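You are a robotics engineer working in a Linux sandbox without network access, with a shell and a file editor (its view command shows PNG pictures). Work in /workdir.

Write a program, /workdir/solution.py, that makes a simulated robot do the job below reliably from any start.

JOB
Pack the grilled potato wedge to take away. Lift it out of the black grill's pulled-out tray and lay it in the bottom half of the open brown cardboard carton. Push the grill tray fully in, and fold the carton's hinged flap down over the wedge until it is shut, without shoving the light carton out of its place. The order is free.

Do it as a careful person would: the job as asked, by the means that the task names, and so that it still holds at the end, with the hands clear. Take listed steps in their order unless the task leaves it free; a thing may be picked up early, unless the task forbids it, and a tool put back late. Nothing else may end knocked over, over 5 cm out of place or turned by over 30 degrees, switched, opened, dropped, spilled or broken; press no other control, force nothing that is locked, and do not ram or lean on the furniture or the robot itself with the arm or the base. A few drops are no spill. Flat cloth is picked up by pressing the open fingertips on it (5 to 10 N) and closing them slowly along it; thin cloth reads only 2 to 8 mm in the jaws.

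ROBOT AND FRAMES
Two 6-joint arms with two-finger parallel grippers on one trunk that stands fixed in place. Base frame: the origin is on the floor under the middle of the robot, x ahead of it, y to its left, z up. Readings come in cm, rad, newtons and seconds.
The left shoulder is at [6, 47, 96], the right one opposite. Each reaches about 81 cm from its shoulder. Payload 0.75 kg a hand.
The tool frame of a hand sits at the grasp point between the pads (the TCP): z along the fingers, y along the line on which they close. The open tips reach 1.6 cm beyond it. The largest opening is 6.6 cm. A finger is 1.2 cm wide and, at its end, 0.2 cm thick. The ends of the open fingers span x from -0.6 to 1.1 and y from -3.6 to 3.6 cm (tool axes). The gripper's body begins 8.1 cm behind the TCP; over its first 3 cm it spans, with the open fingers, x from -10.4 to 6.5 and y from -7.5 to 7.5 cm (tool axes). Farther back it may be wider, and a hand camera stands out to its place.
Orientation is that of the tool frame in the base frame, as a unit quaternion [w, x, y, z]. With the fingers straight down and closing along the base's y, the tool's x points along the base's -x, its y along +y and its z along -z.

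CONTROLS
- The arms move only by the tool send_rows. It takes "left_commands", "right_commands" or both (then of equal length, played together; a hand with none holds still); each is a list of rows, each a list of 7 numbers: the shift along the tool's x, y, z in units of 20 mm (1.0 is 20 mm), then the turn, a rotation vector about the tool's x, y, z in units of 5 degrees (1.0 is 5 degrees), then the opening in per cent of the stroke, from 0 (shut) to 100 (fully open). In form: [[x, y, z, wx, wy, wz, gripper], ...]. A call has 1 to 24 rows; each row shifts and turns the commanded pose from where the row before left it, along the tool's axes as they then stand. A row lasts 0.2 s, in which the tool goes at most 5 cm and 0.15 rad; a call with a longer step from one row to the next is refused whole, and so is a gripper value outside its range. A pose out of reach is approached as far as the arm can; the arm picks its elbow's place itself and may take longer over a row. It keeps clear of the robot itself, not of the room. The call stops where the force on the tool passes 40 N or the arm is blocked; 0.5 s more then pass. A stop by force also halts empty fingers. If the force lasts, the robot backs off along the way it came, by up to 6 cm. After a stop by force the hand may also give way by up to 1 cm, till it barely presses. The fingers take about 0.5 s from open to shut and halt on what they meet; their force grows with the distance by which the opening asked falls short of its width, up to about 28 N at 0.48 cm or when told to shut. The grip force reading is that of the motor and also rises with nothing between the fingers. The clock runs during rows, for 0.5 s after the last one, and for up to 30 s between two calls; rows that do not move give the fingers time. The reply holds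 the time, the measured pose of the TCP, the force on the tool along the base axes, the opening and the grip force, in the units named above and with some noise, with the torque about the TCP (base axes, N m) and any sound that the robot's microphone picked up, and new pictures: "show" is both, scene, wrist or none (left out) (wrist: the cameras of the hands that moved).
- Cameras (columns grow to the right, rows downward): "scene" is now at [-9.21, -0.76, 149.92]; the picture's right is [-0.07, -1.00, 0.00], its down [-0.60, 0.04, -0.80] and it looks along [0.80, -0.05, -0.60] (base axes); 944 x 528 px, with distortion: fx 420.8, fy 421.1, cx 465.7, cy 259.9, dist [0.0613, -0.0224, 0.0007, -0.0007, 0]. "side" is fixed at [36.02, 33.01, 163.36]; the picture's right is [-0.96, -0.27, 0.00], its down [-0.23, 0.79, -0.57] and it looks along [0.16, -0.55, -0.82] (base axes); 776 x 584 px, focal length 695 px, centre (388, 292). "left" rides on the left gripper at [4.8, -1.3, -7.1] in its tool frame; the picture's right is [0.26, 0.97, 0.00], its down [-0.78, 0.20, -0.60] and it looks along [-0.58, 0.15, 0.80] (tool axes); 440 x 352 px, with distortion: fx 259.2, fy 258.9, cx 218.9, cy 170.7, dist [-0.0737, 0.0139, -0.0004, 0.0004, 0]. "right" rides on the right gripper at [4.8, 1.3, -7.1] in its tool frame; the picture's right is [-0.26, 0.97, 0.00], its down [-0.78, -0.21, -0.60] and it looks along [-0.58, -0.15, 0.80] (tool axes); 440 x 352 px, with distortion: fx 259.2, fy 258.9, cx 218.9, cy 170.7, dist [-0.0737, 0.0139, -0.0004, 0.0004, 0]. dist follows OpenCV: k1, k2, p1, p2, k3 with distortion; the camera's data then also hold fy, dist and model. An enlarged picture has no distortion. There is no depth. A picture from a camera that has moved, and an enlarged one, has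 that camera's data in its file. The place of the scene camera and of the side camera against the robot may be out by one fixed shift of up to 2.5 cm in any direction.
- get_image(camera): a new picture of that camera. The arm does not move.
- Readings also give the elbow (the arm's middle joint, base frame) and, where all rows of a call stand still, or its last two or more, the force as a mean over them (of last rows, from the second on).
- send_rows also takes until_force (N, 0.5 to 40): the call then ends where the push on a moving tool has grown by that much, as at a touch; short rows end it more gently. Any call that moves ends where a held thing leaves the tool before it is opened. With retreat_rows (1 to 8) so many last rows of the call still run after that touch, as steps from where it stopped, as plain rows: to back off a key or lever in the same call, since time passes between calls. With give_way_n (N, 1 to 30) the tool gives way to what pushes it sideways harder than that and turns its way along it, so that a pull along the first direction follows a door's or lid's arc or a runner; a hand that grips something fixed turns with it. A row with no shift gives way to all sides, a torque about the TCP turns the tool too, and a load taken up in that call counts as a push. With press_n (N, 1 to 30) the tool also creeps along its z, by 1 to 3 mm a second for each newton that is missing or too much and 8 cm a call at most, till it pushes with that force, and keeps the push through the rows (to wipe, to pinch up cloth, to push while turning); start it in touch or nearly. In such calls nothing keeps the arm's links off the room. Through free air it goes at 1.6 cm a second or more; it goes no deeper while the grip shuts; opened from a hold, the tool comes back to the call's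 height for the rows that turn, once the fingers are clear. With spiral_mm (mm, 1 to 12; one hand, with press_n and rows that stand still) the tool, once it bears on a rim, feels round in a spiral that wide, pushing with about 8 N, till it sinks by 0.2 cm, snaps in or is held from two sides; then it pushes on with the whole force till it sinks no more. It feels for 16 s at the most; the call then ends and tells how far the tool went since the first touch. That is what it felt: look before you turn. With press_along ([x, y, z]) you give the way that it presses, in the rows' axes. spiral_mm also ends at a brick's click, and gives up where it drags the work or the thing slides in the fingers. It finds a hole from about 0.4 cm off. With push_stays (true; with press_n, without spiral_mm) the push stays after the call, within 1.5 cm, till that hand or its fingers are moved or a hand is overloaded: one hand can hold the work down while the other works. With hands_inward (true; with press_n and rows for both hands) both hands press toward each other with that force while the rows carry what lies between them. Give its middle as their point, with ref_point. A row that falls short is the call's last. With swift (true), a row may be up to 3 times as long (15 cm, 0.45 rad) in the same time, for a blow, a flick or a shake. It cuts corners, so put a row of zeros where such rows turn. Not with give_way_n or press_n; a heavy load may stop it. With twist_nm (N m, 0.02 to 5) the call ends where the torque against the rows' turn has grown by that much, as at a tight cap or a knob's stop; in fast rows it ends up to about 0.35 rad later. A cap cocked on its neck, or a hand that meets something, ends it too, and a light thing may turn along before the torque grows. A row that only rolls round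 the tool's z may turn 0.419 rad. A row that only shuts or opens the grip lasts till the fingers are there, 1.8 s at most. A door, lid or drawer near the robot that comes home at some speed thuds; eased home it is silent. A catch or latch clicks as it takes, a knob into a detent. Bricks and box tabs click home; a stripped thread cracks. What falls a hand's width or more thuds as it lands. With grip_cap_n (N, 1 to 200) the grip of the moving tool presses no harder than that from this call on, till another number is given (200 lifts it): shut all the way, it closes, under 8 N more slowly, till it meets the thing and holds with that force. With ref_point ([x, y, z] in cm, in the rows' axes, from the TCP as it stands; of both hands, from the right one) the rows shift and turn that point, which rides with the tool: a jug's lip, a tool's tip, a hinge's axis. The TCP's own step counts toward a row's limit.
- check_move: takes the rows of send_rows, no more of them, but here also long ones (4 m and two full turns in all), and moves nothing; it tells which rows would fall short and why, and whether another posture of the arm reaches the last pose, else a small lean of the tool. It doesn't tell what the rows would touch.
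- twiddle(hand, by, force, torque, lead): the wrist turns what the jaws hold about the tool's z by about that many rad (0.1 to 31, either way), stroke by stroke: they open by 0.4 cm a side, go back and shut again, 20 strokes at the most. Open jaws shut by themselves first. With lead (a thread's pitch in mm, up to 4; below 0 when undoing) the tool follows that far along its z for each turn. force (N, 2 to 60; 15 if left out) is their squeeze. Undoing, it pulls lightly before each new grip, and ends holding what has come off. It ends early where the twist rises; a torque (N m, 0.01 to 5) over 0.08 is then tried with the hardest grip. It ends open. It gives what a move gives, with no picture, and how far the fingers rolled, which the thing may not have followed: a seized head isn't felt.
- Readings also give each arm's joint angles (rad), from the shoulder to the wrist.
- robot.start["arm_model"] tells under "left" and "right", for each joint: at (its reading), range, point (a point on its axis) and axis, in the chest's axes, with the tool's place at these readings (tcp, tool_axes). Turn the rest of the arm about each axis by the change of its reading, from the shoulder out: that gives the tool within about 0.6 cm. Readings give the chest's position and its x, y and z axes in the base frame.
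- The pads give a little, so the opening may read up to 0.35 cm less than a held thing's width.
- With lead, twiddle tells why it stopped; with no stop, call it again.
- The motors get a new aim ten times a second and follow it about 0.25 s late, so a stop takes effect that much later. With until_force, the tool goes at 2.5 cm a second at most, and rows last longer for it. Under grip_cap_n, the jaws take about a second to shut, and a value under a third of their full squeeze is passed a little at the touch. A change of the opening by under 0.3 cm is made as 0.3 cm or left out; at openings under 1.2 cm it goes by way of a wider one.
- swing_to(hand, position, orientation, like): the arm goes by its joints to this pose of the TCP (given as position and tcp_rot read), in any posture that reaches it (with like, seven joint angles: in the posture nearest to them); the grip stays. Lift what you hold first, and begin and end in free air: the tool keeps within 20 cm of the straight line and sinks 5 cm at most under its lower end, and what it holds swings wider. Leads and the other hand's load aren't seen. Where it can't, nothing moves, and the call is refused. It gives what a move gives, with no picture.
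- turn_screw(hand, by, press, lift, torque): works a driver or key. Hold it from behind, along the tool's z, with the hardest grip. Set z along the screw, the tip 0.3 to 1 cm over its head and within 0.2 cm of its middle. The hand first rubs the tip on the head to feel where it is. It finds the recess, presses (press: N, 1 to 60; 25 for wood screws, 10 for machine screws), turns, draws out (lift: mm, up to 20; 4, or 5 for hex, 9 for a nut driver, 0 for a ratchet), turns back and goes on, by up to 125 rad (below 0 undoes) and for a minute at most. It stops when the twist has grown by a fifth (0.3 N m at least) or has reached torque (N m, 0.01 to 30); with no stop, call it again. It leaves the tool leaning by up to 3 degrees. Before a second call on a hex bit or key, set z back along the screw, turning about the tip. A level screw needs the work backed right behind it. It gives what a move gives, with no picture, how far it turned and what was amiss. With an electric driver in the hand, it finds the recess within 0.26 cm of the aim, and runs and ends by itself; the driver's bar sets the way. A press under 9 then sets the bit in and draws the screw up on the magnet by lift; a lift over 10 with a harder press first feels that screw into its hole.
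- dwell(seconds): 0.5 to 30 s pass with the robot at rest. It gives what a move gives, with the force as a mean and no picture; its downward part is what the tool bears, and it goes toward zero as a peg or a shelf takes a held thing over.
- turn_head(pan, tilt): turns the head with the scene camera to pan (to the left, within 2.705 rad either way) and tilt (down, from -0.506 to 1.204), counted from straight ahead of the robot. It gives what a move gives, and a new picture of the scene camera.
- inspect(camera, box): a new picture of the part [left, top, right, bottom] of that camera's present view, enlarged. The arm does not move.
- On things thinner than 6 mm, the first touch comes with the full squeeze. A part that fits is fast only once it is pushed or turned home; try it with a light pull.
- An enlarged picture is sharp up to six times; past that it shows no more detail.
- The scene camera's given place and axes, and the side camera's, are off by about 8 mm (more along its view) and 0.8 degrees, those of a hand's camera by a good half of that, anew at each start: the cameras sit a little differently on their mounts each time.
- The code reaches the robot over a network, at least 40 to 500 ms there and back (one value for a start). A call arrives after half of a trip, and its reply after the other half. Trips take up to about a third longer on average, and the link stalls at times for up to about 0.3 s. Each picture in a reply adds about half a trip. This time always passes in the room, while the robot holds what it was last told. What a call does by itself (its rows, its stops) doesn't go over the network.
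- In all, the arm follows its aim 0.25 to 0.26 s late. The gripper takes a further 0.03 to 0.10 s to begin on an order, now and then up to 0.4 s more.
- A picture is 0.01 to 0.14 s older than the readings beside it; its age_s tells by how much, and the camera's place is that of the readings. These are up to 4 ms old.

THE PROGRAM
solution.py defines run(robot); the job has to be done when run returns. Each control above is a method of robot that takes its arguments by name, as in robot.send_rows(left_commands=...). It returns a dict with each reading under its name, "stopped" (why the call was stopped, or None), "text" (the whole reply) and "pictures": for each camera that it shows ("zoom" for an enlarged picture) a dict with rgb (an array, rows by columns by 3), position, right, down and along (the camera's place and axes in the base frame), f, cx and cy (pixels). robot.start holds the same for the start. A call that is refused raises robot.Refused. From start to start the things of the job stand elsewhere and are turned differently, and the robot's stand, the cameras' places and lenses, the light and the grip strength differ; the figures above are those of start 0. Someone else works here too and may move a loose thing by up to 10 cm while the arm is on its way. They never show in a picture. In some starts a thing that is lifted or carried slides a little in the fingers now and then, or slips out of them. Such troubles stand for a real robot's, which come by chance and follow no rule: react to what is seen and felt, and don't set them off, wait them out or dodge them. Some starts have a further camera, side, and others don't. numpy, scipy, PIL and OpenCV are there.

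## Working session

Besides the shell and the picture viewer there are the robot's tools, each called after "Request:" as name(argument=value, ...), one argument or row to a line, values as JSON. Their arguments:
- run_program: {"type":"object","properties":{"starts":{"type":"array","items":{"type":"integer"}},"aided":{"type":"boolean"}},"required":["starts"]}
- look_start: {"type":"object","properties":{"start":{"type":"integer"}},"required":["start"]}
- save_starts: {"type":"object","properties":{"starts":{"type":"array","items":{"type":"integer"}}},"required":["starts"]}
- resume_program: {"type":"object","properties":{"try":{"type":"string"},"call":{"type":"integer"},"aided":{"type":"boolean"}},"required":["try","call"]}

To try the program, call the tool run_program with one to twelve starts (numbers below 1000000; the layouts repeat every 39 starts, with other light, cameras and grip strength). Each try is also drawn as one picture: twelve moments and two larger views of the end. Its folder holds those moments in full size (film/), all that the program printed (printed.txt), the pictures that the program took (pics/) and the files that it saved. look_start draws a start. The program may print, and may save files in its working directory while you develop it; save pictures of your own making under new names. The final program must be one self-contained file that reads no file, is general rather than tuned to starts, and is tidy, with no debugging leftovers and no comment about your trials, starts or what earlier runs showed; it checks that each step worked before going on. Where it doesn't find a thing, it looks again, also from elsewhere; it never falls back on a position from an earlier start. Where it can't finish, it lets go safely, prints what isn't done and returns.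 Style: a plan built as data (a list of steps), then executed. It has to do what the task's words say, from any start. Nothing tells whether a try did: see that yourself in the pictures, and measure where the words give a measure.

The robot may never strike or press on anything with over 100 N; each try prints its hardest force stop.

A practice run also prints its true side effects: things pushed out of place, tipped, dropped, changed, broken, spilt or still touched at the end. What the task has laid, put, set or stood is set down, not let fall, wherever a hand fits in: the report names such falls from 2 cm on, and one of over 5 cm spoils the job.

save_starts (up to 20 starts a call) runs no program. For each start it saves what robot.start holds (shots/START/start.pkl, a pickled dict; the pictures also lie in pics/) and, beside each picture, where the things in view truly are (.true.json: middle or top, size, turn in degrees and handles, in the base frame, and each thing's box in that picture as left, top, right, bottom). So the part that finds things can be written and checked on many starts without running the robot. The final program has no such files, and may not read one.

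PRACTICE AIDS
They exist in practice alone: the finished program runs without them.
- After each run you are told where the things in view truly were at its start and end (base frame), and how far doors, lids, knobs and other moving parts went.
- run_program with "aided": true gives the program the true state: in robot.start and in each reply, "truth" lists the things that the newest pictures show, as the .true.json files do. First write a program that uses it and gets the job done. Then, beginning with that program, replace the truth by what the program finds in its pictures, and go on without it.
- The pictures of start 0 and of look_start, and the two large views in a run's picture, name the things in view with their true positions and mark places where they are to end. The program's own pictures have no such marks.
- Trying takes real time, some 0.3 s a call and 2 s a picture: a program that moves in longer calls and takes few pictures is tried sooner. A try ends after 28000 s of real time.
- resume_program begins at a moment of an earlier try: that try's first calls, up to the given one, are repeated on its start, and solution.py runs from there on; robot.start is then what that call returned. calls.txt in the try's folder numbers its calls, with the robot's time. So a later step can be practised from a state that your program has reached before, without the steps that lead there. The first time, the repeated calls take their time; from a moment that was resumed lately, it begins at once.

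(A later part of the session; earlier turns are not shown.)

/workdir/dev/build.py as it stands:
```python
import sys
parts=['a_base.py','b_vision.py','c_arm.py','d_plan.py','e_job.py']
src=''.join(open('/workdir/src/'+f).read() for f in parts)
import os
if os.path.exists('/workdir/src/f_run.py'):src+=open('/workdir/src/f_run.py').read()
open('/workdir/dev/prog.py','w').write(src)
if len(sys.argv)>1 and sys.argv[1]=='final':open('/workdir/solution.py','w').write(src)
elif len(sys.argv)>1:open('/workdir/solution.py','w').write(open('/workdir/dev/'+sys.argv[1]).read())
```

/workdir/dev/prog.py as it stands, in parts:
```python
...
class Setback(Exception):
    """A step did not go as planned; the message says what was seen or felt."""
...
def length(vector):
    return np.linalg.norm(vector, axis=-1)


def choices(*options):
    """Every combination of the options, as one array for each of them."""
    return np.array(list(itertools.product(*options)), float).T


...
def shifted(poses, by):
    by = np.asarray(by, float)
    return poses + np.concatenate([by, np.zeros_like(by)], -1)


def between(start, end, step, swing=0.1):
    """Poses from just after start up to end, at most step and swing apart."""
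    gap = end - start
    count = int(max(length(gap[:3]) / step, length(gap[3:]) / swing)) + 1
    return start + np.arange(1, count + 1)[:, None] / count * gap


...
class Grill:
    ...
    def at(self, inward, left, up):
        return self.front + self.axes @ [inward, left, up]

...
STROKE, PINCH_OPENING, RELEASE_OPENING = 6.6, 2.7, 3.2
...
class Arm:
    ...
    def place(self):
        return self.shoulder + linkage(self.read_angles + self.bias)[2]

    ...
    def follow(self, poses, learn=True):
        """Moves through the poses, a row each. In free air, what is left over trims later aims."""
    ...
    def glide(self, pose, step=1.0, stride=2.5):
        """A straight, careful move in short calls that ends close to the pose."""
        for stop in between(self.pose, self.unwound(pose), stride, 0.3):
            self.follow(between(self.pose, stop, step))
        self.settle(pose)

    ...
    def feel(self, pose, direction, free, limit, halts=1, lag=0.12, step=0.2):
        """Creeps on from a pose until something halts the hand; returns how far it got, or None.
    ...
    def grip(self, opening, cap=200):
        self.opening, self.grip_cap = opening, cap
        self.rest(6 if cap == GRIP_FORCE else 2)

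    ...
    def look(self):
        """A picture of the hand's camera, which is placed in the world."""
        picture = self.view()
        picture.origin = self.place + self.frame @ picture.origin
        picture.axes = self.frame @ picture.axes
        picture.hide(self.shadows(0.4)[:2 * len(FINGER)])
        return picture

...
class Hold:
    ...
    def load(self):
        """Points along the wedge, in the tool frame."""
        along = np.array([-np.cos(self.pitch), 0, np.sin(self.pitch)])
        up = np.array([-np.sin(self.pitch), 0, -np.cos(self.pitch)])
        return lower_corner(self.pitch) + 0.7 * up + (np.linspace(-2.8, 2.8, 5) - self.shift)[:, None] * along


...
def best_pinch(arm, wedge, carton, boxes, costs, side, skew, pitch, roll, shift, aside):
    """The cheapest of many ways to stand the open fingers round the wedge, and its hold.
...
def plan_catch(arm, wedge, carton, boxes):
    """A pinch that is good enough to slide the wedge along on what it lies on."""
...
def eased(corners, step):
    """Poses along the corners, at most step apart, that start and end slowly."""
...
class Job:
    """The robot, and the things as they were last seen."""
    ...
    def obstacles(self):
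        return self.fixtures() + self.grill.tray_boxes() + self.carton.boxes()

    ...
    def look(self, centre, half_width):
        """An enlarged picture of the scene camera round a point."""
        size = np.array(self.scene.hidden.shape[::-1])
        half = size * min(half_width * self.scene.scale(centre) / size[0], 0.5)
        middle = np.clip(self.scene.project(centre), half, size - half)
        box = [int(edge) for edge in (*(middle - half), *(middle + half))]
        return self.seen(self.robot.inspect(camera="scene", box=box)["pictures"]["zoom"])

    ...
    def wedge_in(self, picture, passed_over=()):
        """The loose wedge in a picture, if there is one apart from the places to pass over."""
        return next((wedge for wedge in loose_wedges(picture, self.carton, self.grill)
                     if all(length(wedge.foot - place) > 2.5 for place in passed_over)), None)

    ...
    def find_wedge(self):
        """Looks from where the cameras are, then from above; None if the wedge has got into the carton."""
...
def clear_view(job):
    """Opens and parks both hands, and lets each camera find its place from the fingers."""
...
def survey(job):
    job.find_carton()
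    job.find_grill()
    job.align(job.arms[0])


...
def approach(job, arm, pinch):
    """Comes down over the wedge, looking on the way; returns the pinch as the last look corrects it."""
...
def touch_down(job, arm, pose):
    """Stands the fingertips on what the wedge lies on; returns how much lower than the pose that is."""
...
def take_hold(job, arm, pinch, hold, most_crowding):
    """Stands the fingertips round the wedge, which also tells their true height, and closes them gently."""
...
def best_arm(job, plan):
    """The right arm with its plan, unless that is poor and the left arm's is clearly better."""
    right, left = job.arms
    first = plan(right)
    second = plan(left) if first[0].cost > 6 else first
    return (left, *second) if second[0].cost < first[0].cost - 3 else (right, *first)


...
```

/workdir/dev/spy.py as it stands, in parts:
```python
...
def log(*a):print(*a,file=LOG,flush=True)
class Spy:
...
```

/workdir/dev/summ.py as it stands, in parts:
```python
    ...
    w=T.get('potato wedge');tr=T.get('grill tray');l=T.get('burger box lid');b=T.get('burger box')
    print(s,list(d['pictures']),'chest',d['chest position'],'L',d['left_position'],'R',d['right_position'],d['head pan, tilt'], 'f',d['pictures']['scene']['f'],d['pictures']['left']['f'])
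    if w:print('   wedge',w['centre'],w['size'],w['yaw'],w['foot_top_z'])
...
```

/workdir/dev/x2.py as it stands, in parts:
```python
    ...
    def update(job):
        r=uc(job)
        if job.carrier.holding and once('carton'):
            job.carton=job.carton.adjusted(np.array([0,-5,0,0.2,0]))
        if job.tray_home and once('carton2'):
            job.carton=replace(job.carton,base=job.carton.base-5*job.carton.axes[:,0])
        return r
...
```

View /workdir/dev/m1.png

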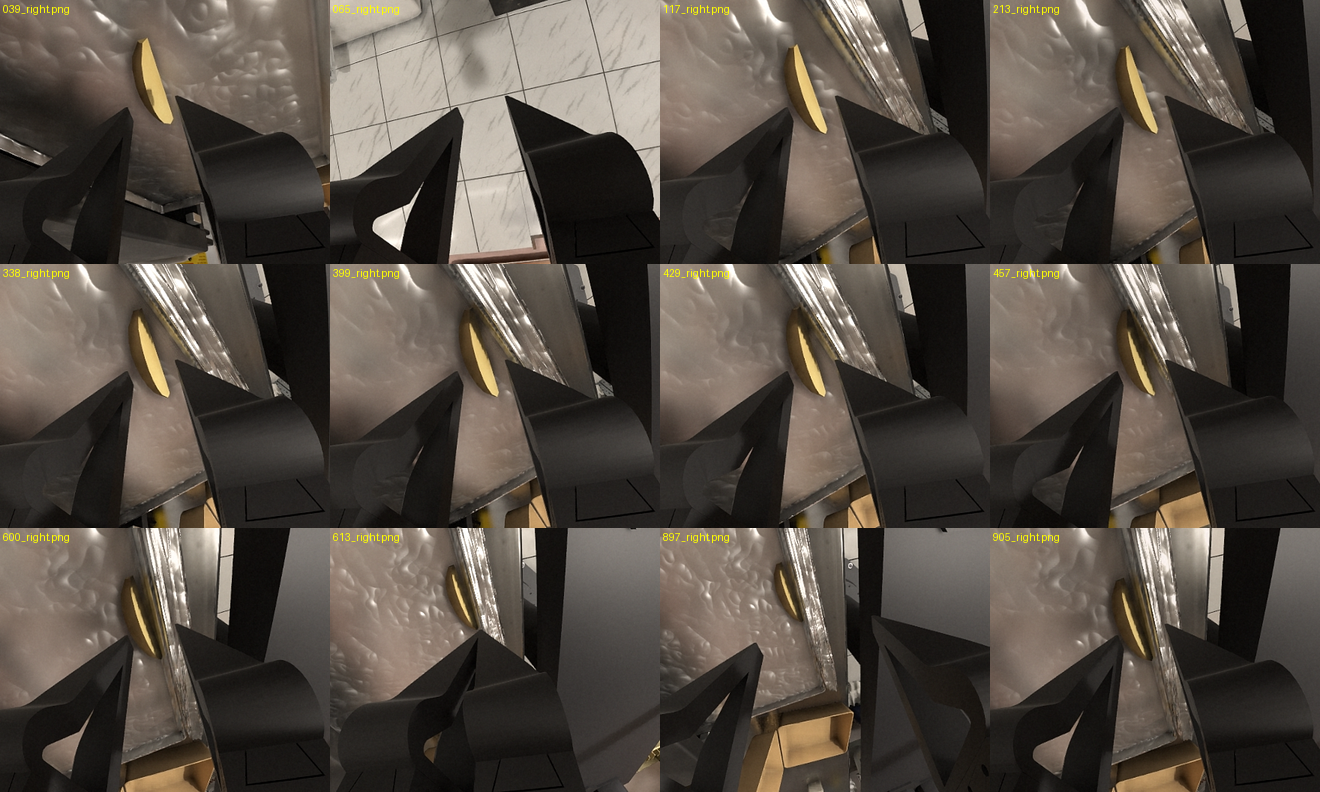

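```bash
cd /workdir; wc -l dev/x[3-6].py; cat dev/x3.py | head -70; python3 -c "import mujoco" 2>&1 | tail -1; ls runs | sed 's/_start.*//' | uniq -c | tr '\n' ' ' | sed 's/  */ /g'
```

```text
  50 dev/x3.py
  53 dev/x4.py
  51 dev/x5.py
  12 dev/x6.py
 166 total
import sys,random,json;sys.path.insert(0,'/workdir/dev')
from spy import *
from prog import *
def quiet(f,*a):
    try:f(*a);return True
    except Setback as e:return False
def W():
    t=TRUTH['potato wedge'];return f"{t['centre']} t{t.get('tilt')}"
def one(*a):return poses_at(a[0],*[np.array([v],float) for v in a[1:]],TIP)
def run(robot):
    job=prog.Job(Spy(robot));arm=job.arms[0]
    cfg=json.load(open('/workdir/dev/cfg.json'))
    try:
        prog.clear_view(job);prog.survey(job)
        for mode,d in cfg['trials']:
            w=job.wedge_in(arm.look()) or job.find_wedge()
            opts=[]
            for fl in(0,np.pi):
                pose=arm.unwound(one(w.foot+Z*0.22,w.yaw+fl,0,-np.cos(fl)*0.17))
                opts.append((arm.strain(pose)[0]+12*arm.crowding(pose,2.7,job.obstacles())[0]**2+0.3*abs(arm.angles(pose)[0,5]),fl,pose[0]))
            cost,fl,pose=min(opts)
            if cost>10:print('noroom');return
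            g=prog.approach_wedge(job,arm,w,Move(pose,Z,2.7,0,0))
            if g is None:log('no');continue
            above=shifted(g.pose,1.0*Z);arm.glide(above);arm.feel(above,-Z,0.2,2.5)
            quiet(arm.grip,0,4);w0=arm.width;floor=arm.tip[2]-0.22;res=f'{mode} {d} pinch {w0}'
            try:
                for k in(0.15,0.3):arm.follow(shifted(arm.pose,0.15*Z)[None],learn=False)
                arm.glide(shifted(arm.pose,1.8*Z))
                G=job.grill;side=1 if np.sin(arm.pose[3])>-0.3 else -1;yaw=G.yaw+side*np.pi/2
                spot=G.at(-11,17.8-d,0);spot[2]=floor+0.15
                P=arm.unwound(one(spot,yaw,side*0.25,-np.cos(fl)*0.17))[0]
                arm.follow(between(arm.pose,shifted(P,2.3*Z),2.5));arm.settle(shifted(P,2.3*Z),0.2);res+=f' over {W()} {arm.width}'
                arm.glide(shifted(P,1.3*Z));arm.look()
                if mode=='a':r=arm.feel(shifted(P,1.3*Z),-Z,0.9,2)
                else:
                    arm.follow(shifted(P,1.05*Z)[None]);arm.follow(shifted(P,0.85*Z)[None]);arm.grip(2.4);res+=f' open {W()}';arm.look()
                    r=arm.feel(shifted(P,0.85*Z),-Z,0.3,2);quiet(arm.grip,0,4)
                arm.look();res+=f' r{r:.2f} deep {arm.width} {W()}'
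                arm.glide(shifted(P,2.3*Z));P=shifted(P,2.3*Z-7*Y);arm.glide(P);ws=[arm.width];res+=' depth %.2f'%(arm.read_place[2]-TRUTH['potato wedge']['centre'][2])
                for k in range(8):
                    for e in(-1.5*X,2*Y,-2*Y,0*X):
                        arm.follow(between(arm.pose,shifted(P,e),2))
                        if arm.width!=ws[-1]:ws.append(arm.width)
                res+=f' held {ws}'
                arm.feel(shifted(P,-1.2*Z),-Z,0.3,2)
            except Setback as e:res+=' LOST'
            print(res)
            arm.grip(4.0);arm.glide(shifted(arm.pose,9*Z))
    except Exception:log(traceback.format_exc());print('failed',traceback.format_exc()[-300:])
 1 002 1 003 3 004 1 005 10 006 2 007 1 008 4 009 3 010 3 011 4 012 3 013 2 014 1 015 4 016 3 017 4 018 4 019 5 020 6 021 1 022 6 023 6 024 4 025 3 026 1 027 4 028 4 029 1 030 9 031 4 032 2 033 2 034 8 035 2 036 2 037 12 038 2 039 12 040 12 041 12 042 8 043 1 044 1 045 1 046 10 047 1 048 1 049 6 050 4 051 10 052 12 053 
```

```bash
cd /workdir; cat > dev/x7.py <<'EOF'
import sys,random,json,os;sys.path.insert(0,'/workdir/dev')
from spy import *
from prog import *
def W():
    t=TRUTH['potato wedge'];return t
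def run(robot):
    job=prog.Job(Spy(robot));arm=job.arms[0]
    cfg=json.load(open('/workdir/dev/cfg7.json'));rng=random.Random(int(robot.start['right_position'][0]*100)+cfg.get('seed',0))
    trials=[t for t in cfg['trials']]*cfg.get('rep',1);rng.shuffle(trials);done=0
    prog.clear_view(job);prog.survey(job)
    def centre():return job.grill.at(-10,2,0)
    for n in range(len(trials)*3):
        if done==len(trials):break
        T=dict(roll=0.21,force=4,lift=0,pitch=0,side=0,shift=0,aside=0);T.update(trials[done])
        try:
            job.wedge=job.wedge_in(arm.look()) or job.find_wedge();boxes=job.obstacles()
            far=length((job.wedge.foot-centre())[:2])>3.5
            if far:
                a,c,h=best_arm(job,lambda a:plan_catch(a,job.wedge,job.carton,boxes));prog.GRIP_FORCE=4.0;take_hold(job,arm,c,h,1.3)
                d=centre()-job.wedge.foot;d[2]=0.1
                arm.follow(between(arm.pose,shifted(arm.pose,d),0.6),learn=False);arm.grip(PINCH_OPENING);arm.glide(shifted(arm.pose,9*Z));continue
            sides=[T['side']] if T['side'] else [rng.choice((1,-1))]
            for sd in(sides[0],-sides[0]):
                ways=choices([sd],[0],[T['pitch']],[T['roll']],[T['shift']],[T['aside']*sd])
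                g,h=best_pinch(arm,job.wedge,job.carton,boxes,np.zeros(1),*ways)
                if g.cost<6:break
            else:log('R noroom');done+=1;continue
            job.wedge=replace(job.wedge,close=True)
            pose=approach(job,arm,g).pose;depth=touch_down(job,arm,pose)
            if T['lift']:arm.follow(shifted(arm.pose,T['lift']*Z)[None],learn=False)
            z0=arm.place[2];prog.GRIP_FORCE=T['force'];arm.grip(0,T['force']);w0=arm.width;z1=arm.place[2]
            if not arm.holding:raise Setback('empty')
            arm.offset=arm.offset+np.clip(depth,-0.8,0.4)*Z;at=arm.pose
            res=dict(T,side=sd,yaw=round(float(at[3]),2),w0=w0,dz=round(z1-z0,2),depth=round(depth,2),out=0,ws=[],call=CALLS[0]);done+=1
            try:
                arm.follow(shifted(arm.pose,np.array([0.1,0.2,0.35,0.55,0.8,1.1,1.4,1.7,1.95,2.1])[:,None]*g.back/g.back[2]))
                res['out']=1;res['ws'].append(arm.width);P=arm.pose
                if cfg.get('pic'):arm.look()
                for k in range(2):
                    arm.follow(eased(shifted(P,np.array([0*X,9*Y,9*Y-2*X+1.5*Z,-5*Y,0*X])),2.6));res['ws'].append(arm.width)
                res['out']=2
                arm.feel(shifted(at,1.0*Z),-Z,0.3,3)
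            except Setback as e:pass
            log('R',json.dumps(res))
        except Setback as e:log('trouble',e)
        for k in range(2):
            try:arm.grip(RELEASE_OPENING);arm.glide(shifted(arm.pose,(job.table+14-arm.pose[2])*Z));break
            except Setback:pass
    print('done',done)
EOF
python3 - <<'EOF'
import json
T=[dict(roll=r,force=f) for r in(0.08,0.15,0.22,0.29,0.36,0.44) for f in(2.5,4,6.5)]+[dict(lift=0.15),dict(lift=0.3),dict(lift=-0.15),dict(lift=-0.15,roll=0.1)]
json.dump(dict(trials=T,pic=1),open('/workdir/dev/cfg7.json','w'))
EOF
python3 dev/build.py x7.py
```

```text
(no output)
```

Request:
run_program(
  starts=[100,90,195,15],
  aided=true,
)

```text
start 100: the program ran to its end; ended at 518 s after 368 calls; force stops 0; side effects: none; picture: runs/054_start100/film.png
truly, at the start (base frame, cm): potato wedge middle [37.0, -37.1, 82.7], turned -107.0 degrees; burger box top [29.3, -6.3, 80.2], turned -99.0 degrees; grill tray middle [35.2, -35.2, 82.2], slid to 17.0 (shut 0.0, open 19.0); burger box lid middle [40.4, -8.1, 89.0], turned to 110.2 degrees (shut 0.0, open 165.0); mince toast middle [38.0, 77.0, 97.8], turned -20.0 degrees; glass plate middle [38.0, 77.0, 96.7], turned -90.0 degrees; baking tray middle [48.5, 77.5, 96.2], turned 0.0 degrees; party grill middle [56.5, -34.0, 84.6], turned -86.0 degrees; tongs middle [57.1, 77.9, 97.5], turned -20.0 degrees; food box middle [57.8, 78.5, 98.9], turned 0.0 degrees; olive tongs middle [61.6, 20.4, 90.7], turned -85.0 degrees; tongs arm middle [59.1, 79.6, 97.4], turned to -0.0 degrees (shut 0.0, open 15.0); white cheese piece middle [33.0, 20.0, 81.5], turned -90.0 degrees; olive tongs arm middle [59.7, 18.5, 88.8], turned to -0.0 degrees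 (shut 0.0, open 7.0); pail lid middle [60.8, 13.4, 95.9], turned -90.0 degrees; olives pail middle [61.0, 16.8, 87.5], turned -28.0 degrees
truly, at the end (base frame, cm): potato wedge middle [33.8, -31.7, 82.7], turned -106.0 degrees; burger box top [29.3, -6.3, 80.2], turned -99.0 degrees; grill tray middle [36.5, -35.1, 82.2], slid to 15.76 (shut 0.0, open 19.0); burger box lid middle [40.4, -8.1, 89.0], turned to 110.2 degrees (shut 0.0, open 165.0); party grill middle [56.5, -34.0, 84.6], turned -86.0 degrees; burger box middle [29.3, -6.3, 81.8], turned -99.0 degrees; waffle iron lid middle [58.2, -3.5, 86.5], turned to -0.0 degrees (shut 0.0, open 84.0); waffle iron middle [57.8, -3.5, 83.0], turned -90.0 degrees; baking tray middle [48.5, 77.5, 96.2], turned 0.0 degrees; white cheese piece middle [33.0, 20.0, 81.5], turned -90.0 degrees; olive tongs middle [61.6, 20.4, 90.7], turned -85.0 degrees; tongs middle [57.1, 77.9, 97.5], turned -20.0 degrees; olive tongs arm middle [59.7, 18.5, 88.8], turned to -0.0 degrees (shut 0.0, open 7.0); pail lid middle [60.8, 13.4, 95.9], turned -90.0 degrees; food box middle [57.8, 78.5, 98.9], turned 0.0 degrees
truly, parts that move: grill tray slides from 0 (shut) to 190 (open) mm: 170 at the start, 157.6 to 170.1 on the way, 157.6 at the end; burger box lid turns from 0 (shut) to 165 (open) degrees: 110.2 at the start, 110.2 to 110.2 on the way, 110.2 at the end; tongs arm turns from 0 (shut) to 15 (open) degrees: -0 at the start, -0 to -0 on the way, -0 at the end; olive tongs arm turns from 0 (shut) to 7 (open) degrees: -0 at the start, -0 to -0 on the way, -0 at the end; waffle iron lid turns from 0 (shut) to 84 (open) degrees: -0 at the start, -0 to -0 on the way, -0 at the end
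done 22

start 90: the program ran to its end; ended at 1055 s after 921 calls; force stops 0; side effects: none; picture: runs/054_start90/film.png
truly, at the start (base frame, cm): potato wedge middle [40.0, -30.6, 82.7], turned 57.0 degrees; burger box top [30.4, 3.8, 80.2], turned -97.0 degrees; grill tray middle [35.2, -35.2, 82.2], slid to 17.0 (shut 0.0, open 19.0); burger box lid middle [41.6, 2.4, 89.0], turned to 110.2 degrees (shut 0.0, open 165.0); mince toast middle [38.0, 77.0, 97.8], turned -20.0 degrees; glass plate middle [38.0, 77.0, 96.7], turned -90.0 degrees; baking tray middle [48.5, 77.5, 96.2], turned 0.0 degrees; white cheese piece middle [33.0, 20.0, 81.5], turned -90.0 degrees; tongs middle [57.2, 77.9, 97.5], turned -20.0 degrees; olive tongs middle [61.6, 20.4, 90.7], turned -85.0 degrees; food box middle [57.8, 78.5, 98.9], turned 0.0 degrees; olive tongs arm middle [59.7, 18.5, 88.8], turned to -0.0 degrees (shut 0.0, open 7.0); tongs arm middle [59.2, 79.5, 97.4], turned to -0.0 degrees (shut 0.0, open 15.0); pail lid middle [60.8, 13.4, 95.9], turned -90.0 degrees; party grill middle [56.5, -34.0, 84.6], turned -86.0 degrees; olives pail middle [61.0, 16.8, 87.5], turned -28.0 degrees
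truly, at the end (base frame, cm): potato wedge middle [34.8, -32.7, 82.7], turned 26.0 degrees; burger box top [30.4, 3.8, 80.2], turned -97.0 degrees; grill tray middle [37.8, -35.1, 82.2], slid to 14.46 (shut 0.0, open 19.0); burger box lid middle [41.6, 2.4, 89.0], turned to 110.2 degrees (shut 0.0, open 165.0); party grill middle [56.5, -34.0, 84.6], turned -86.0 degrees; mince toast middle [38.0, 77.0, 97.8], turned -20.0 degrees; waffle iron lid middle [58.2, -3.5, 86.5], turned to -0.0 degrees (shut 0.0, open 84.0); glass plate middle [38.0, 77.0, 96.7], turned -90.0 degrees; burger box middle [30.4, 3.8, 81.8], turned -97.0 degrees; waffle iron middle [57.8, -3.5, 83.0], turned -90.0 degrees; baking tray middle [48.5, 77.5, 96.2], turned 0.0 degrees; white cheese piece middle [33.0, 20.0, 81.5], turned -90.0 degrees; olive tongs middle [61.6, 20.4, 90.7], turned -85.0 degrees; tongs middle [57.2, 77.9, 97.5], turned -20.0 degrees; olive tongs arm middle [59.7, 18.5, 88.8], turned to -0.0 degrees (shut 0.0, open 7.0); pail lid middle [60.8, 13.4, 95.9], turned -90.0 degrees
truly, parts that move: grill tray slides from 0 (shut) to 190 (open) mm: 170 at the start, 144.6 to 170.4 on the way, 144.6 at the end; burger box lid turns from 0 (shut) to 165 (open) degrees: 110.2 at the start, 110.2 to 110.2 on the way, 110.2 at the end; olive tongs arm turns from 0 (shut) to 7 (open) degrees: -0 at the start, -0 to -0 on the way, -0 at the end; tongs arm turns from 0 (shut) to 15 (open) degrees: -0 at the start, -0 to -0 on the way, -0 at the end; grill switch turns from -26 (shut) to 26 (open) degrees: -26 at the start, -26 to -26 on the way, -26 at the end; waffle iron lid turns from 0 (shut) to 84 (open) degrees: -0 at the start, -0 to -0 on the way, -0 at the end
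done 22

start 195: the program ran to its end; ended at 1076 s after 946 calls; force stops 0; side effects: none; picture: runs/054_start195/film.png
truly, at the start (base frame, cm): potato wedge middle [56.2, -23.2, 82.7], turned 135.0 degrees; burger box top [49.1, 3.9, 80.2], turned -72.0 degrees; grill tray middle [50.2, -35.2, 82.2], slid to 17.0 (shut 0.0, open 19.0); burger box lid middle [59.8, 7.5, 89.0], turned to 110.2 degrees (shut 0.0, open 165.0); burger box middle [49.1, 3.9, 81.8], turned -72.0 degrees; white cheese piece middle [48.0, 20.0, 81.5], turned -90.0 degrees
truly, at the end (base frame, cm): potato wedge middle [49.6, -33.5, 82.7], turned 122.0 degrees; burger box top [49.1, 3.9, 80.2], turned -72.0 degrees; grill tray middle [51.9, -35.1, 82.2], slid to 15.29 (shut 0.0, open 19.0); burger box lid middle [59.8, 7.5, 89.0], turned to 110.2 degrees (shut 0.0, open 165.0); party grill middle [71.5, -34.0, 84.6], turned -86.0 degrees; waffle iron lid middle [73.2, -3.5, 86.5], turned to -0.0 degrees (shut 0.0, open 84.0); grill cord middle [65.2, -38.6, 58.5]; burger box middle [49.1, 3.9, 81.8], turned -72.0 degrees; grill plug middle [41.6, -15.5, 59.3], turned -157.0 degrees; waffle iron middle [72.8, -3.5, 83.0], turned -90.0 degrees; mince toast middle [53.0, 77.0, 97.8], turned -20.0 degrees; glass plate middle [53.0, 77.0, 96.7], turned -90.0 degrees; pizza pan middle [21.0, 79.5, 96.3], turned -50.0 degrees; white cheese piece middle [48.0, 20.0, 81.5], turned -90.0 degrees
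truly, parts that move: grill tray slides from 0 (shut) to 190 (open) mm: 170 at the start, 152.9 to 170 on the way, 152.9 at the end; burger box lid turns from 0 (shut) to 165 (open) degrees: 110.2 at the start, 110.2 to 110.2 on the way, 110.2 at the end; waffle iron lid turns from 0 (shut) to 84 (open) degrees: -0 at the start, -0 to -0 on the way, -0 at the end; olive tongs arm turns from 0 (shut) to 7 (open) degrees: -0 at the start, -0 to -0 on the way, -0 at the end
done 22

start 15: the program ran to its end; ended at 2167 s after 2043 calls; force stops 0; side effects: none; picture: runs/054_start15/film.png
truly, at the start (base frame, cm): potato wedge middle [54.8, -31.2, 82.7], turned -165.0 degrees; burger box top [43.5, 4.6, 80.2], turned -81.0 degrees; grill tray middle [50.2, -35.2, 82.2], slid to 17.0 (shut 0.0, open 19.0); burger box lid middle [54.6, 6.4, 89.0], turned to 110.2 degrees (shut 0.0, open 165.0); burger box middle [43.5, 4.6, 81.8], turned -81.0 degrees; white cheese piece middle [48.0, 20.0, 81.5], turned -90.0 degrees; party grill middle [71.5, -34.0, 84.6], turned -86.0 degrees
truly, at the end (base frame, cm): potato wedge middle [51.2, -32.0, 82.7], turned -176.0 degrees; burger box top [43.5, 4.6, 80.2], turned -81.0 degrees; grill tray middle [55.8, -34.8, 82.2], slid to 11.41 (shut 0.0, open 19.0); burger box lid middle [54.6, 6.4, 89.0], turned to 110.2 degrees (shut 0.0, open 165.0); party grill middle [71.5, -34.0, 84.6], turned -86.0 degrees; waffle iron lid middle [73.2, -3.5, 86.5], turned to -0.0 degrees (shut 0.0, open 84.0); waffle iron middle [72.8, -3.5, 83.0], turned -90.0 degrees; grill cord middle [65.2, -38.6, 58.5]; grill plug middle [41.6, -15.5, 59.3], turned -158.0 degrees; burger box middle [43.5, 4.6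, 81.8], turned -81.0 degrees; mince toast middle [53.0, 77.0, 97.8], turned -20.0 degrees; glass plate middle [53.0, 77.0, 96.7], turned -90.0 degrees; white cheese piece middle [48.0, 20.0, 81.5], turned -90.0 degrees
truly, parts that move: grill tray slides from 0 (shut) to 190 (open) mm: 170 at the start, 114.1 to 170.5 on the way, 114.1 at the end; burger box lid turns from 0 (shut) to 165 (open) degrees: 110.2 at the start, 110.2 to 110.2 on the way, 110.2 at the end; waffle iron lid turns from 0 (shut) to 84 (open) degrees: -0 at the start, -0 to -0 on the way, -0 at the end; olive tongs arm turns from 0 (shut) to 7 (open) degrees: -0 at the start, -0 to -0 on the way, -0 at the end
done 11
```

```bash
cd /workdir; cat > dev/r7.py <<'EOF'
import sys,glob,json,collections
for f in sorted(glob.glob('/workdir/runs/%s_start*/log.txt'%sys.argv[1])):
    L=open(f).read().split('\n');R=[json.loads(l[2:]) for l in L if l.startswith('R {')]
    print(f.split('/')[3],len(R),'noroom',sum(l.startswith('R noroom') for l in L),dict(collections.Counter(l[:40] for l in L if l.startswith('trouble'))),[l[12:] for l in L if 'calibrate' in l])
    for r in sorted(R,key=lambda r:(r['lift']!=0,r['roll'],r['force'])):
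        print('  r%.2f f%.1f l%.2f p%.2f sh%.1f s%+d y%.1f w%.2f dz%.2f d%.2f #%d'%tuple(r[k] for k in('roll','force','lift','pitch','shift','side','yaw','w0','dz','depth','call')),['LIFT','shake','ok'][r['out']],*r['ws'])
EOF
python3 dev/r7.py 054
```

```text
054_start100 9 noroom 13 {'trouble the right arm was stopped: stopp': 1} ['right [ 0.46 -0.57  0.62 -1.8  -1.49  0.56] [ 0.1  -0.69 -0.32]']
  r0.08 f2.5 l0.00 p0.00 sh0.0 s+1 y-1.8 w1.57 dz0.02 d-0.04 #106 LIFT
  r0.08 f4.0 l0.00 p0.00 sh0.0 s-1 y1.3 w1.57 dz-0.00 d-0.01 #201 LIFT
  r0.08 f6.5 l0.00 p0.00 sh0.0 s+1 y-1.8 w1.51 dz0.00 d0.03 #360 LIFT
  r0.15 f2.5 l0.00 p0.00 sh0.0 s-1 y1.3 w1.45 dz-0.01 d0.06 #139 LIFT
  r0.15 f4.0 l0.00 p0.00 sh0.0 s-1 y1.3 w1.45 dz0.00 d0.03 #235 LIFT
  r0.15 f6.5 l0.00 p0.00 sh0.0 s+1 y-1.8 w1.42 dz0.01 d-0.02 #326 LIFT
  r0.22 f4.0 l0.00 p0.00 sh0.0 s-1 y1.3 w1.36 dz-0.00 d-0.01 #264 LIFT
  r0.10 f4.0 l-0.15 p0.00 sh0.0 s-1 y1.3 w1.54 dz-0.05 d-0.04 #171 LIFT
  r0.21 f4.0 l-0.15 p0.00 sh0.0 s-1 y1.3 w1.42 dz-0.08 d0.00 #295 LIFT
054_start15 11 noroom 0 {'trouble the right arm was stopped: stopp': 16, 'trouble empty': 35} ['right [-0.49  0.87 -0.7   1.79  1.67 -3.28] [ 1.67 -0.07 -0.38]']
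  r0.08 f2.5 l0.00 p0.00 sh0.0 s-1 y0.2 w1.57 dz0.01 d0.01 #353 LIFT
  r0.08 f6.5 l0.00 p0.00 sh0.0 s-1 y0.3 w1.51 dz-0.03 d0.05 #77 ok 1.48 1.48 1.48
  r0.15 f6.5 l0.00 p0.00 sh0.0 s-1 y0.2 w1.42 dz-0.01 d-0.00 #383 LIFT
  r0.22 f6.5 l0.00 p0.00 sh0.0 s-1 y0.3 w1.36 dz0.01 d-0.04 #152 LIFT
  r0.29 f2.5 l0.00 p0.00 sh0.0 s-1 y0.2 w1.28 dz0.04 d-0.01 #323 LIFT
  r0.29 f4.0 l0.00 p0.00 sh0.0 s-1 y0.2 w1.28 dz0.02 d0.01 #293 LIFT
  r0.36 f4.0 l0.00 p0.00 sh0.0 s-1 y0.3 w1.22 dz0.01 d-0.01 #183 LIFT
  r0.36 f6.5 l0.00 p0.00 sh0.0 s-1 y0.2 w0.75 dz0.05 d-0.40 #410 LIFT
  r0.44 f4.0 l0.00 p0.00 sh0.0 s-1 y0.3 w1.07 dz0.07 d0.02 #215 LIFT
  r0.44 f6.5 l0.00 p0.00 sh0.0 s-1 y0.3 w1.04 dz0.01 d0.04 #123 LIFT
  r0.21 f4.0 l-0.15 p0.00 sh0.0 s-1 y0.3 w1.39 dz-0.01 d-0.02 #246 ok 1.39 1.39 1.39
054_start195 22 noroom 0 {'trouble empty': 1} ['right [ 2.   -1.3   1.41 -4.12 -2.97 -3.27] [-2.2  -0.56 -0.23]']
  r0.08 f2.5 l0.00 p0.00 sh0.0 s-1 y-0.9 w1.56 dz-0.00 d0.02 #634 LIFT
  r0.08 f4.0 l0.00 p0.00 sh0.0 s-1 y-0.9 w1.53 dz-0.01 d-0.03 #545 LIFT
  r0.08 f6.5 l0.00 p0.00 sh0.0 s-1 y-0.8 w1.51 dz0.01 d-0.11 #298 ok 1.46 1.46 1.46
  r0.15 f2.5 l0.00 p0.00 sh0.0 s-1 y-1.0 w1.46 dz0.04 d-0.03 #940 LIFT
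  r0.15 f4.0 l0.00 p0.00 sh0.0 s-1 y-1.0 w1.43 dz-0.00 d0.02 #663 ok 1.43 1.43 1.43
  r0.15 f6.5 l0.00 p0.00 sh0.0 s+1 y2.2 w1.43 dz-0.02 d-0.02 #498 ok 1.43 1.43 1.43
  r0.22 f2.5 l0.00 p0.00 sh0.0 s+1 y2.2 w1.38 dz-0.00 d-0.03 #389 shake 1.35
  r0.22 f4.0 l0.00 p0.00 sh0.0 s+1 y2.2 w1.35 dz-0.00 d-0.03 #452 ok 1.33 1.33 1.33
  r0.22 f6.5 l0.00 p0.00 sh0.0 s+1 y2.4 w1.35 dz0.01 d0.02 #186 ok 1.33 1.33 1.33
  r0.29 f2.5 l0.00 p0.00 sh0.0 s-1 y-1.0 w1.30 dz0.02 d0.01 #910 LIFT
  r0.29 f4.0 l0.00 p0.00 sh0.0 s+1 y2.2 w1.30 dz0.01 d0.07 #421 LIFT
  r0.29 f6.5 l0.00 p0.00 sh0.0 s+1 y2.2 w1.25 dz0.03 d0.02 #780 ok 1.2 1.2 1.2
  r0.36 f2.5 l0.00 p0.00 sh0.0 s-1 y2.4 w1.35 dz0.01 d0.13 #73 LIFT
  r0.36 f4.0 l0.00 p0.00 sh0.0 s+1 y2.4 w1.25 dz0.02 d0.25 #104 LIFT
  r0.36 f6.5 l0.00 p0.00 sh0.0 s-1 y-0.9 w1.17 dz0.02 d0.06 #344 ok 1.12 1.12 1.12
  r0.44 f2.5 l0.00 p0.00 sh0.0 s+1 y2.3 w1.12 dz0.03 d-0.00 #267 LIFT
  r0.44 f4.0 l0.00 p0.00 sh0.0 s-1 y-1.0 w1.14 dz0.01 d0.08 #575 LIFT
  r0.44 f6.5 l0.00 p0.00 sh0.0 s-1 y-0.8 w1.04 dz0.07 d0.05 #235 LIFT
  r0.10 f4.0 l-0.15 p0.00 sh0.0 s-1 y-0.9 w1.51 dz-0.03 d-0.12 #605 LIFT
  r0.21 f4.0 l-0.15 p0.00 sh0.0 s-1 y-0.8 w1.46 dz-0.10 d-0.06 #136 ok 1.43 1.43 1.43
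  r0.21 f4.0 l0.30 p0.00 sh0.0 s-1 y-0.9 w1.17 dz0.28 d0.01 #747 LIFT
  r0.21 f4.0 l0.15 p0.00 sh0.0 s+1 y2.2 w1.22 dz0.12 d0.06 #861 ok 1.22 1.22 1.22
054_start90 22 noroom 0 {} ['right [-0.22  0.67 -0.55  0.38  1.56  0.02] [ 0.39 -0.07 -0.4 ]']
  r0.08 f2.5 l0.00 p0.00 sh0.0 s+1 y0.5 w1.57 dz0.01 d0.04 #869 LIFT
  r0.08 f4.0 l0.00 p0.00 sh0.0 s+1 y0.8 w1.54 dz0.02 d0.02 #199 LIFT
  r0.08 f6.5 l0.00 p0.00 sh0.0 s+1 y0.6 w1.54 dz0.00 d0.06 #667 ok 1.48 1.48 1.48
  r0.15 f2.5 l0.00 p0.00 sh0.0 s+1 y0.7 w1.51 dz-0.09 d0.01 #528 ok 1.48 1.48 1.48
  r0.15 f4.0 l0.00 p0.00 sh0.0 s+1 y0.5 w1.45 dz0.03 d-0.00 #899 ok 1.42 1.42 1.42
  r0.15 f6.5 l0.00 p0.00 sh0.0 s+1 y0.9 w1.45 dz0.03 d-0.01 #75 ok 1.39 1.39 1.39
  r0.22 f2.5 l0.00 p0.00 sh0.0 s+1 y0.7 w1.39 dz-0.03 d-0.03 #396 ok 1.39 1.39 1.39
  r0.22 f4.0 l0.00 p0.00 sh0.0 s+1 y0.8 w1.36 dz0.03 d0.03 #150 ok 1.36 1.36 1.36
  r0.22 f6.5 l0.00 p0.00 sh0.0 s+1 y0.6 w1.39 dz-0.04 d-0.01 #574 ok 1.39 1.39 1.39
  r0.29 f2.5 l0.00 p0.00 sh0.0 s+1 y0.6 w1.30 dz-0.03 d0.01 #794 ok 1.28 1.28 1.28
  r0.29 f4.0 l0.00 p0.00 sh0.0 s+1 y0.7 w1.30 dz-0.01 d0.01 #440 ok 1.28 1.28 1.28
  r0.29 f6.5 l0.00 p0.00 sh0.0 s+1 y0.8 w1.28 dz0.00 d0.03 #318 ok 1.22 1.22 1.22
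  r0.36 f2.5 l0.00 p0.00 sh0.0 s+1 y0.9 w1.25 dz0.01 d-0.03 #121 LIFT
  r0.36 f4.0 l0.00 p0.00 sh0.0 s+1 y0.5 w1.22 dz0.00 d-0.03 #839 LIFT
  r0.36 f6.5 l0.00 p0.00 sh0.0 s+1 y0.8 w1.19 dz0.05 d-0.06 #228 LIFT
  r0.44 f2.5 l0.00 p0.00 sh0.0 s-1 y3.7 w1.28 dz-0.12 d-0.07 #716 LIFT
  r0.44 f4.0 l0.00 p0.00 sh0.0 s+1 y0.8 w1.16 dz0.02 d-0.02 #288 LIFT
  r0.44 f6.5 l0.00 p0.00 sh0.0 s+1 y0.8 w1.10 dz0.03 d0.02 #258 LIFT
  r0.10 f4.0 l-0.15 p0.00 sh0.0 s+1 y0.7 w1.54 dz-0.06 d0.06 #366 LIFT
  r0.21 f4.0 l0.15 p0.00 sh0.0 s+1 y0.7 w1.33 dz0.06 d-0.03 #484 ok 1.33 1.33 1.33
  r0.21 f4.0 l-0.15 p0.00 sh0.0 s+1 y0.6 w1.45 dz-0.12 d0.01 #621 ok 1.45 1.45 1.45
  r0.21 f4.0 l0.30 p0.00 sh0.0 s+1 y0.6 w1.19 dz0.25 d0.00 #749 ok 1.19 1.19 1.19
```

```bash
cd /workdir; grep -l "deep" runs/*/printed.txt; for f in $(grep -l "deep" runs/*/printed.txt); do cut -c1-210 $f | head -6; done | head -30; echo; sed -n 9,53p dev/x4.py | cut -c1-200 | head -45
```

```text
runs/017_start13/printed.txt
runs/017_start3/printed.txt
runs/017_start5/printed.txt
b 2.1 pinch 1.41 LOST
a 2.1 pinch 1.38 LOST
b 2.6 pinch 1.39 over [32.3, -23.9, 85.1] t15 1.38 open [32.3, -24.0, 83.6] t15 r0.79 deep 1.63 [32.2, -24.1, 83.6] t15 depth 0.31 held [1.63]
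b 2.1 pinch 1.39 over [32.7, -19.8, 85.3] t11 1.37 open [32.7, -19.8, 83.5] t13 r1.00 deep 1.63 [32.6, -19.8, 83.5] t13 LOST
noroom
b 2.1 pinch 1.43 over [37.2, -20.7, 85.4] t13 1.43 open [37.2, -20.7, 83.3] t20 r0.91 deep 1.65 [36.9, -20.7, 83.3] t24 LOST
a 2.1 pinch 1.39 over [37.2, -20.9, 85.2] t14 1.39 r1.31 deep 1.63 [37.6, -20.6, 83.4] t11 depth 0.42 LOST
b 2.6 pinch 1.41 over [37.2, -21.5, 85.1] t14 1.41 open [37.6, -21.2, 82.7] t0 r0.73 deep 1.34 [37.4, -21.1, 82.8] t0 depth 1.10 held [1.32]

def send(self,rows,show="none"):
    kw={} if ONCE[0]==self.grip_cap else dict(grip_cap_n=self.grip_cap)
    ONCE[0]=self.grip_cap
    reply=self.robot.send_rows(**{f"{self.side}_commands":rows},show=show,**kw)
    self.note(reply);self.force=reply[f'{self.side}_grip_force']
    if reply["stopped"]:
        self.reset_aim();raise Setback(reply['stopped'])
    return reply
def run(robot):
    job=prog.Job(Spy(robot));arm=job.arms[0]
    try:
        prog.clear_view(job);prog.survey(job)
        prog.Arm.send=send
        home=job.grill.at(-11,0,0)
        for mode,cap in (('rest',4),('circ',4),('jerk',10),('rest',4),('jerk',16),('jerk',200),('jerk',200)):
            w=job.wedge_in(arm.look()) or job.find_wedge()
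            opts=[]
            for fl in(0,np.pi):
                pose=arm.unwound(one(w.foot+Z*0.22,w.yaw+fl,0,-np.cos(fl)*0.17))
                opts.append((arm.strain(pose)[0]+12*arm.crowding(pose,2.7,job.obstacles())[0]**2+0.3*abs(arm.angles(pose)[0,5]),fl,pose[0]))
            cost,fl,pose=min(opts)
            if cost>10:print('noroom');return
            g=prog.approach_wedge(job,arm,w,Move(pose,Z,2.7,0,0))
            if g is None:log('no');continue
            above=shifted(g.pose,1.0*Z);arm.glide(above);arm.feel(above,-Z,0.2,2.5)
            quiet(arm.grip,0,cap);arm.rest(2);w0=arm.width;res=f'{mode} {cap} pinch {w0} {arm.force}'
            if mode=='C':
                quiet(arm.grip,2.2,200);quiet(arm.grip,w0-0.07,200);arm.rest(2);res+=f' pos {arm.width} {arm.force}'
            floor=arm.pose;to=(home-w.foot)*[1,1,0];to*=min(1,3/length(to));n=0;fs=[]
            try:
                for k in(0.15,0.3):arm.follow(shifted(arm.pose,0.15*Z)[None],learn=False)
                arm.glide(shifted(floor,2.3*Z));P=shifted(floor,2.3*Z+to)
                arm.glide(P);n=0.5
                for k in range(6):
                    if mode=='rest':arm.rest(24);n+=5
                    elif mode=='circ':arm.follow(shifted(P,1.2*(heading(np.arange(1,25)*np.pi/12)-X)),learn=False);n+=5
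                    else:
                        for e in(-1.5*X,2*Y,-2*Y,1*X,0*X):arm.follow(between(arm.pose,shifted(P,e),2));n+=1
                    if TRUTH['potato wedge']['centre'][2]<83.2:raise Setback('x')
                res+=f' held {arm.width}'
                arm.glide(shifted(floor,0.2*Z+to))
            except Setback as e:res+=f' LOST after {n} w {arm.width}'
            print(res)
            arm.grip(4.0);arm.glide(shifted(floor,9*Z+to))
    except Exception:log(traceback.format_exc());print('failed',traceback.format_exc()[-300:])
```

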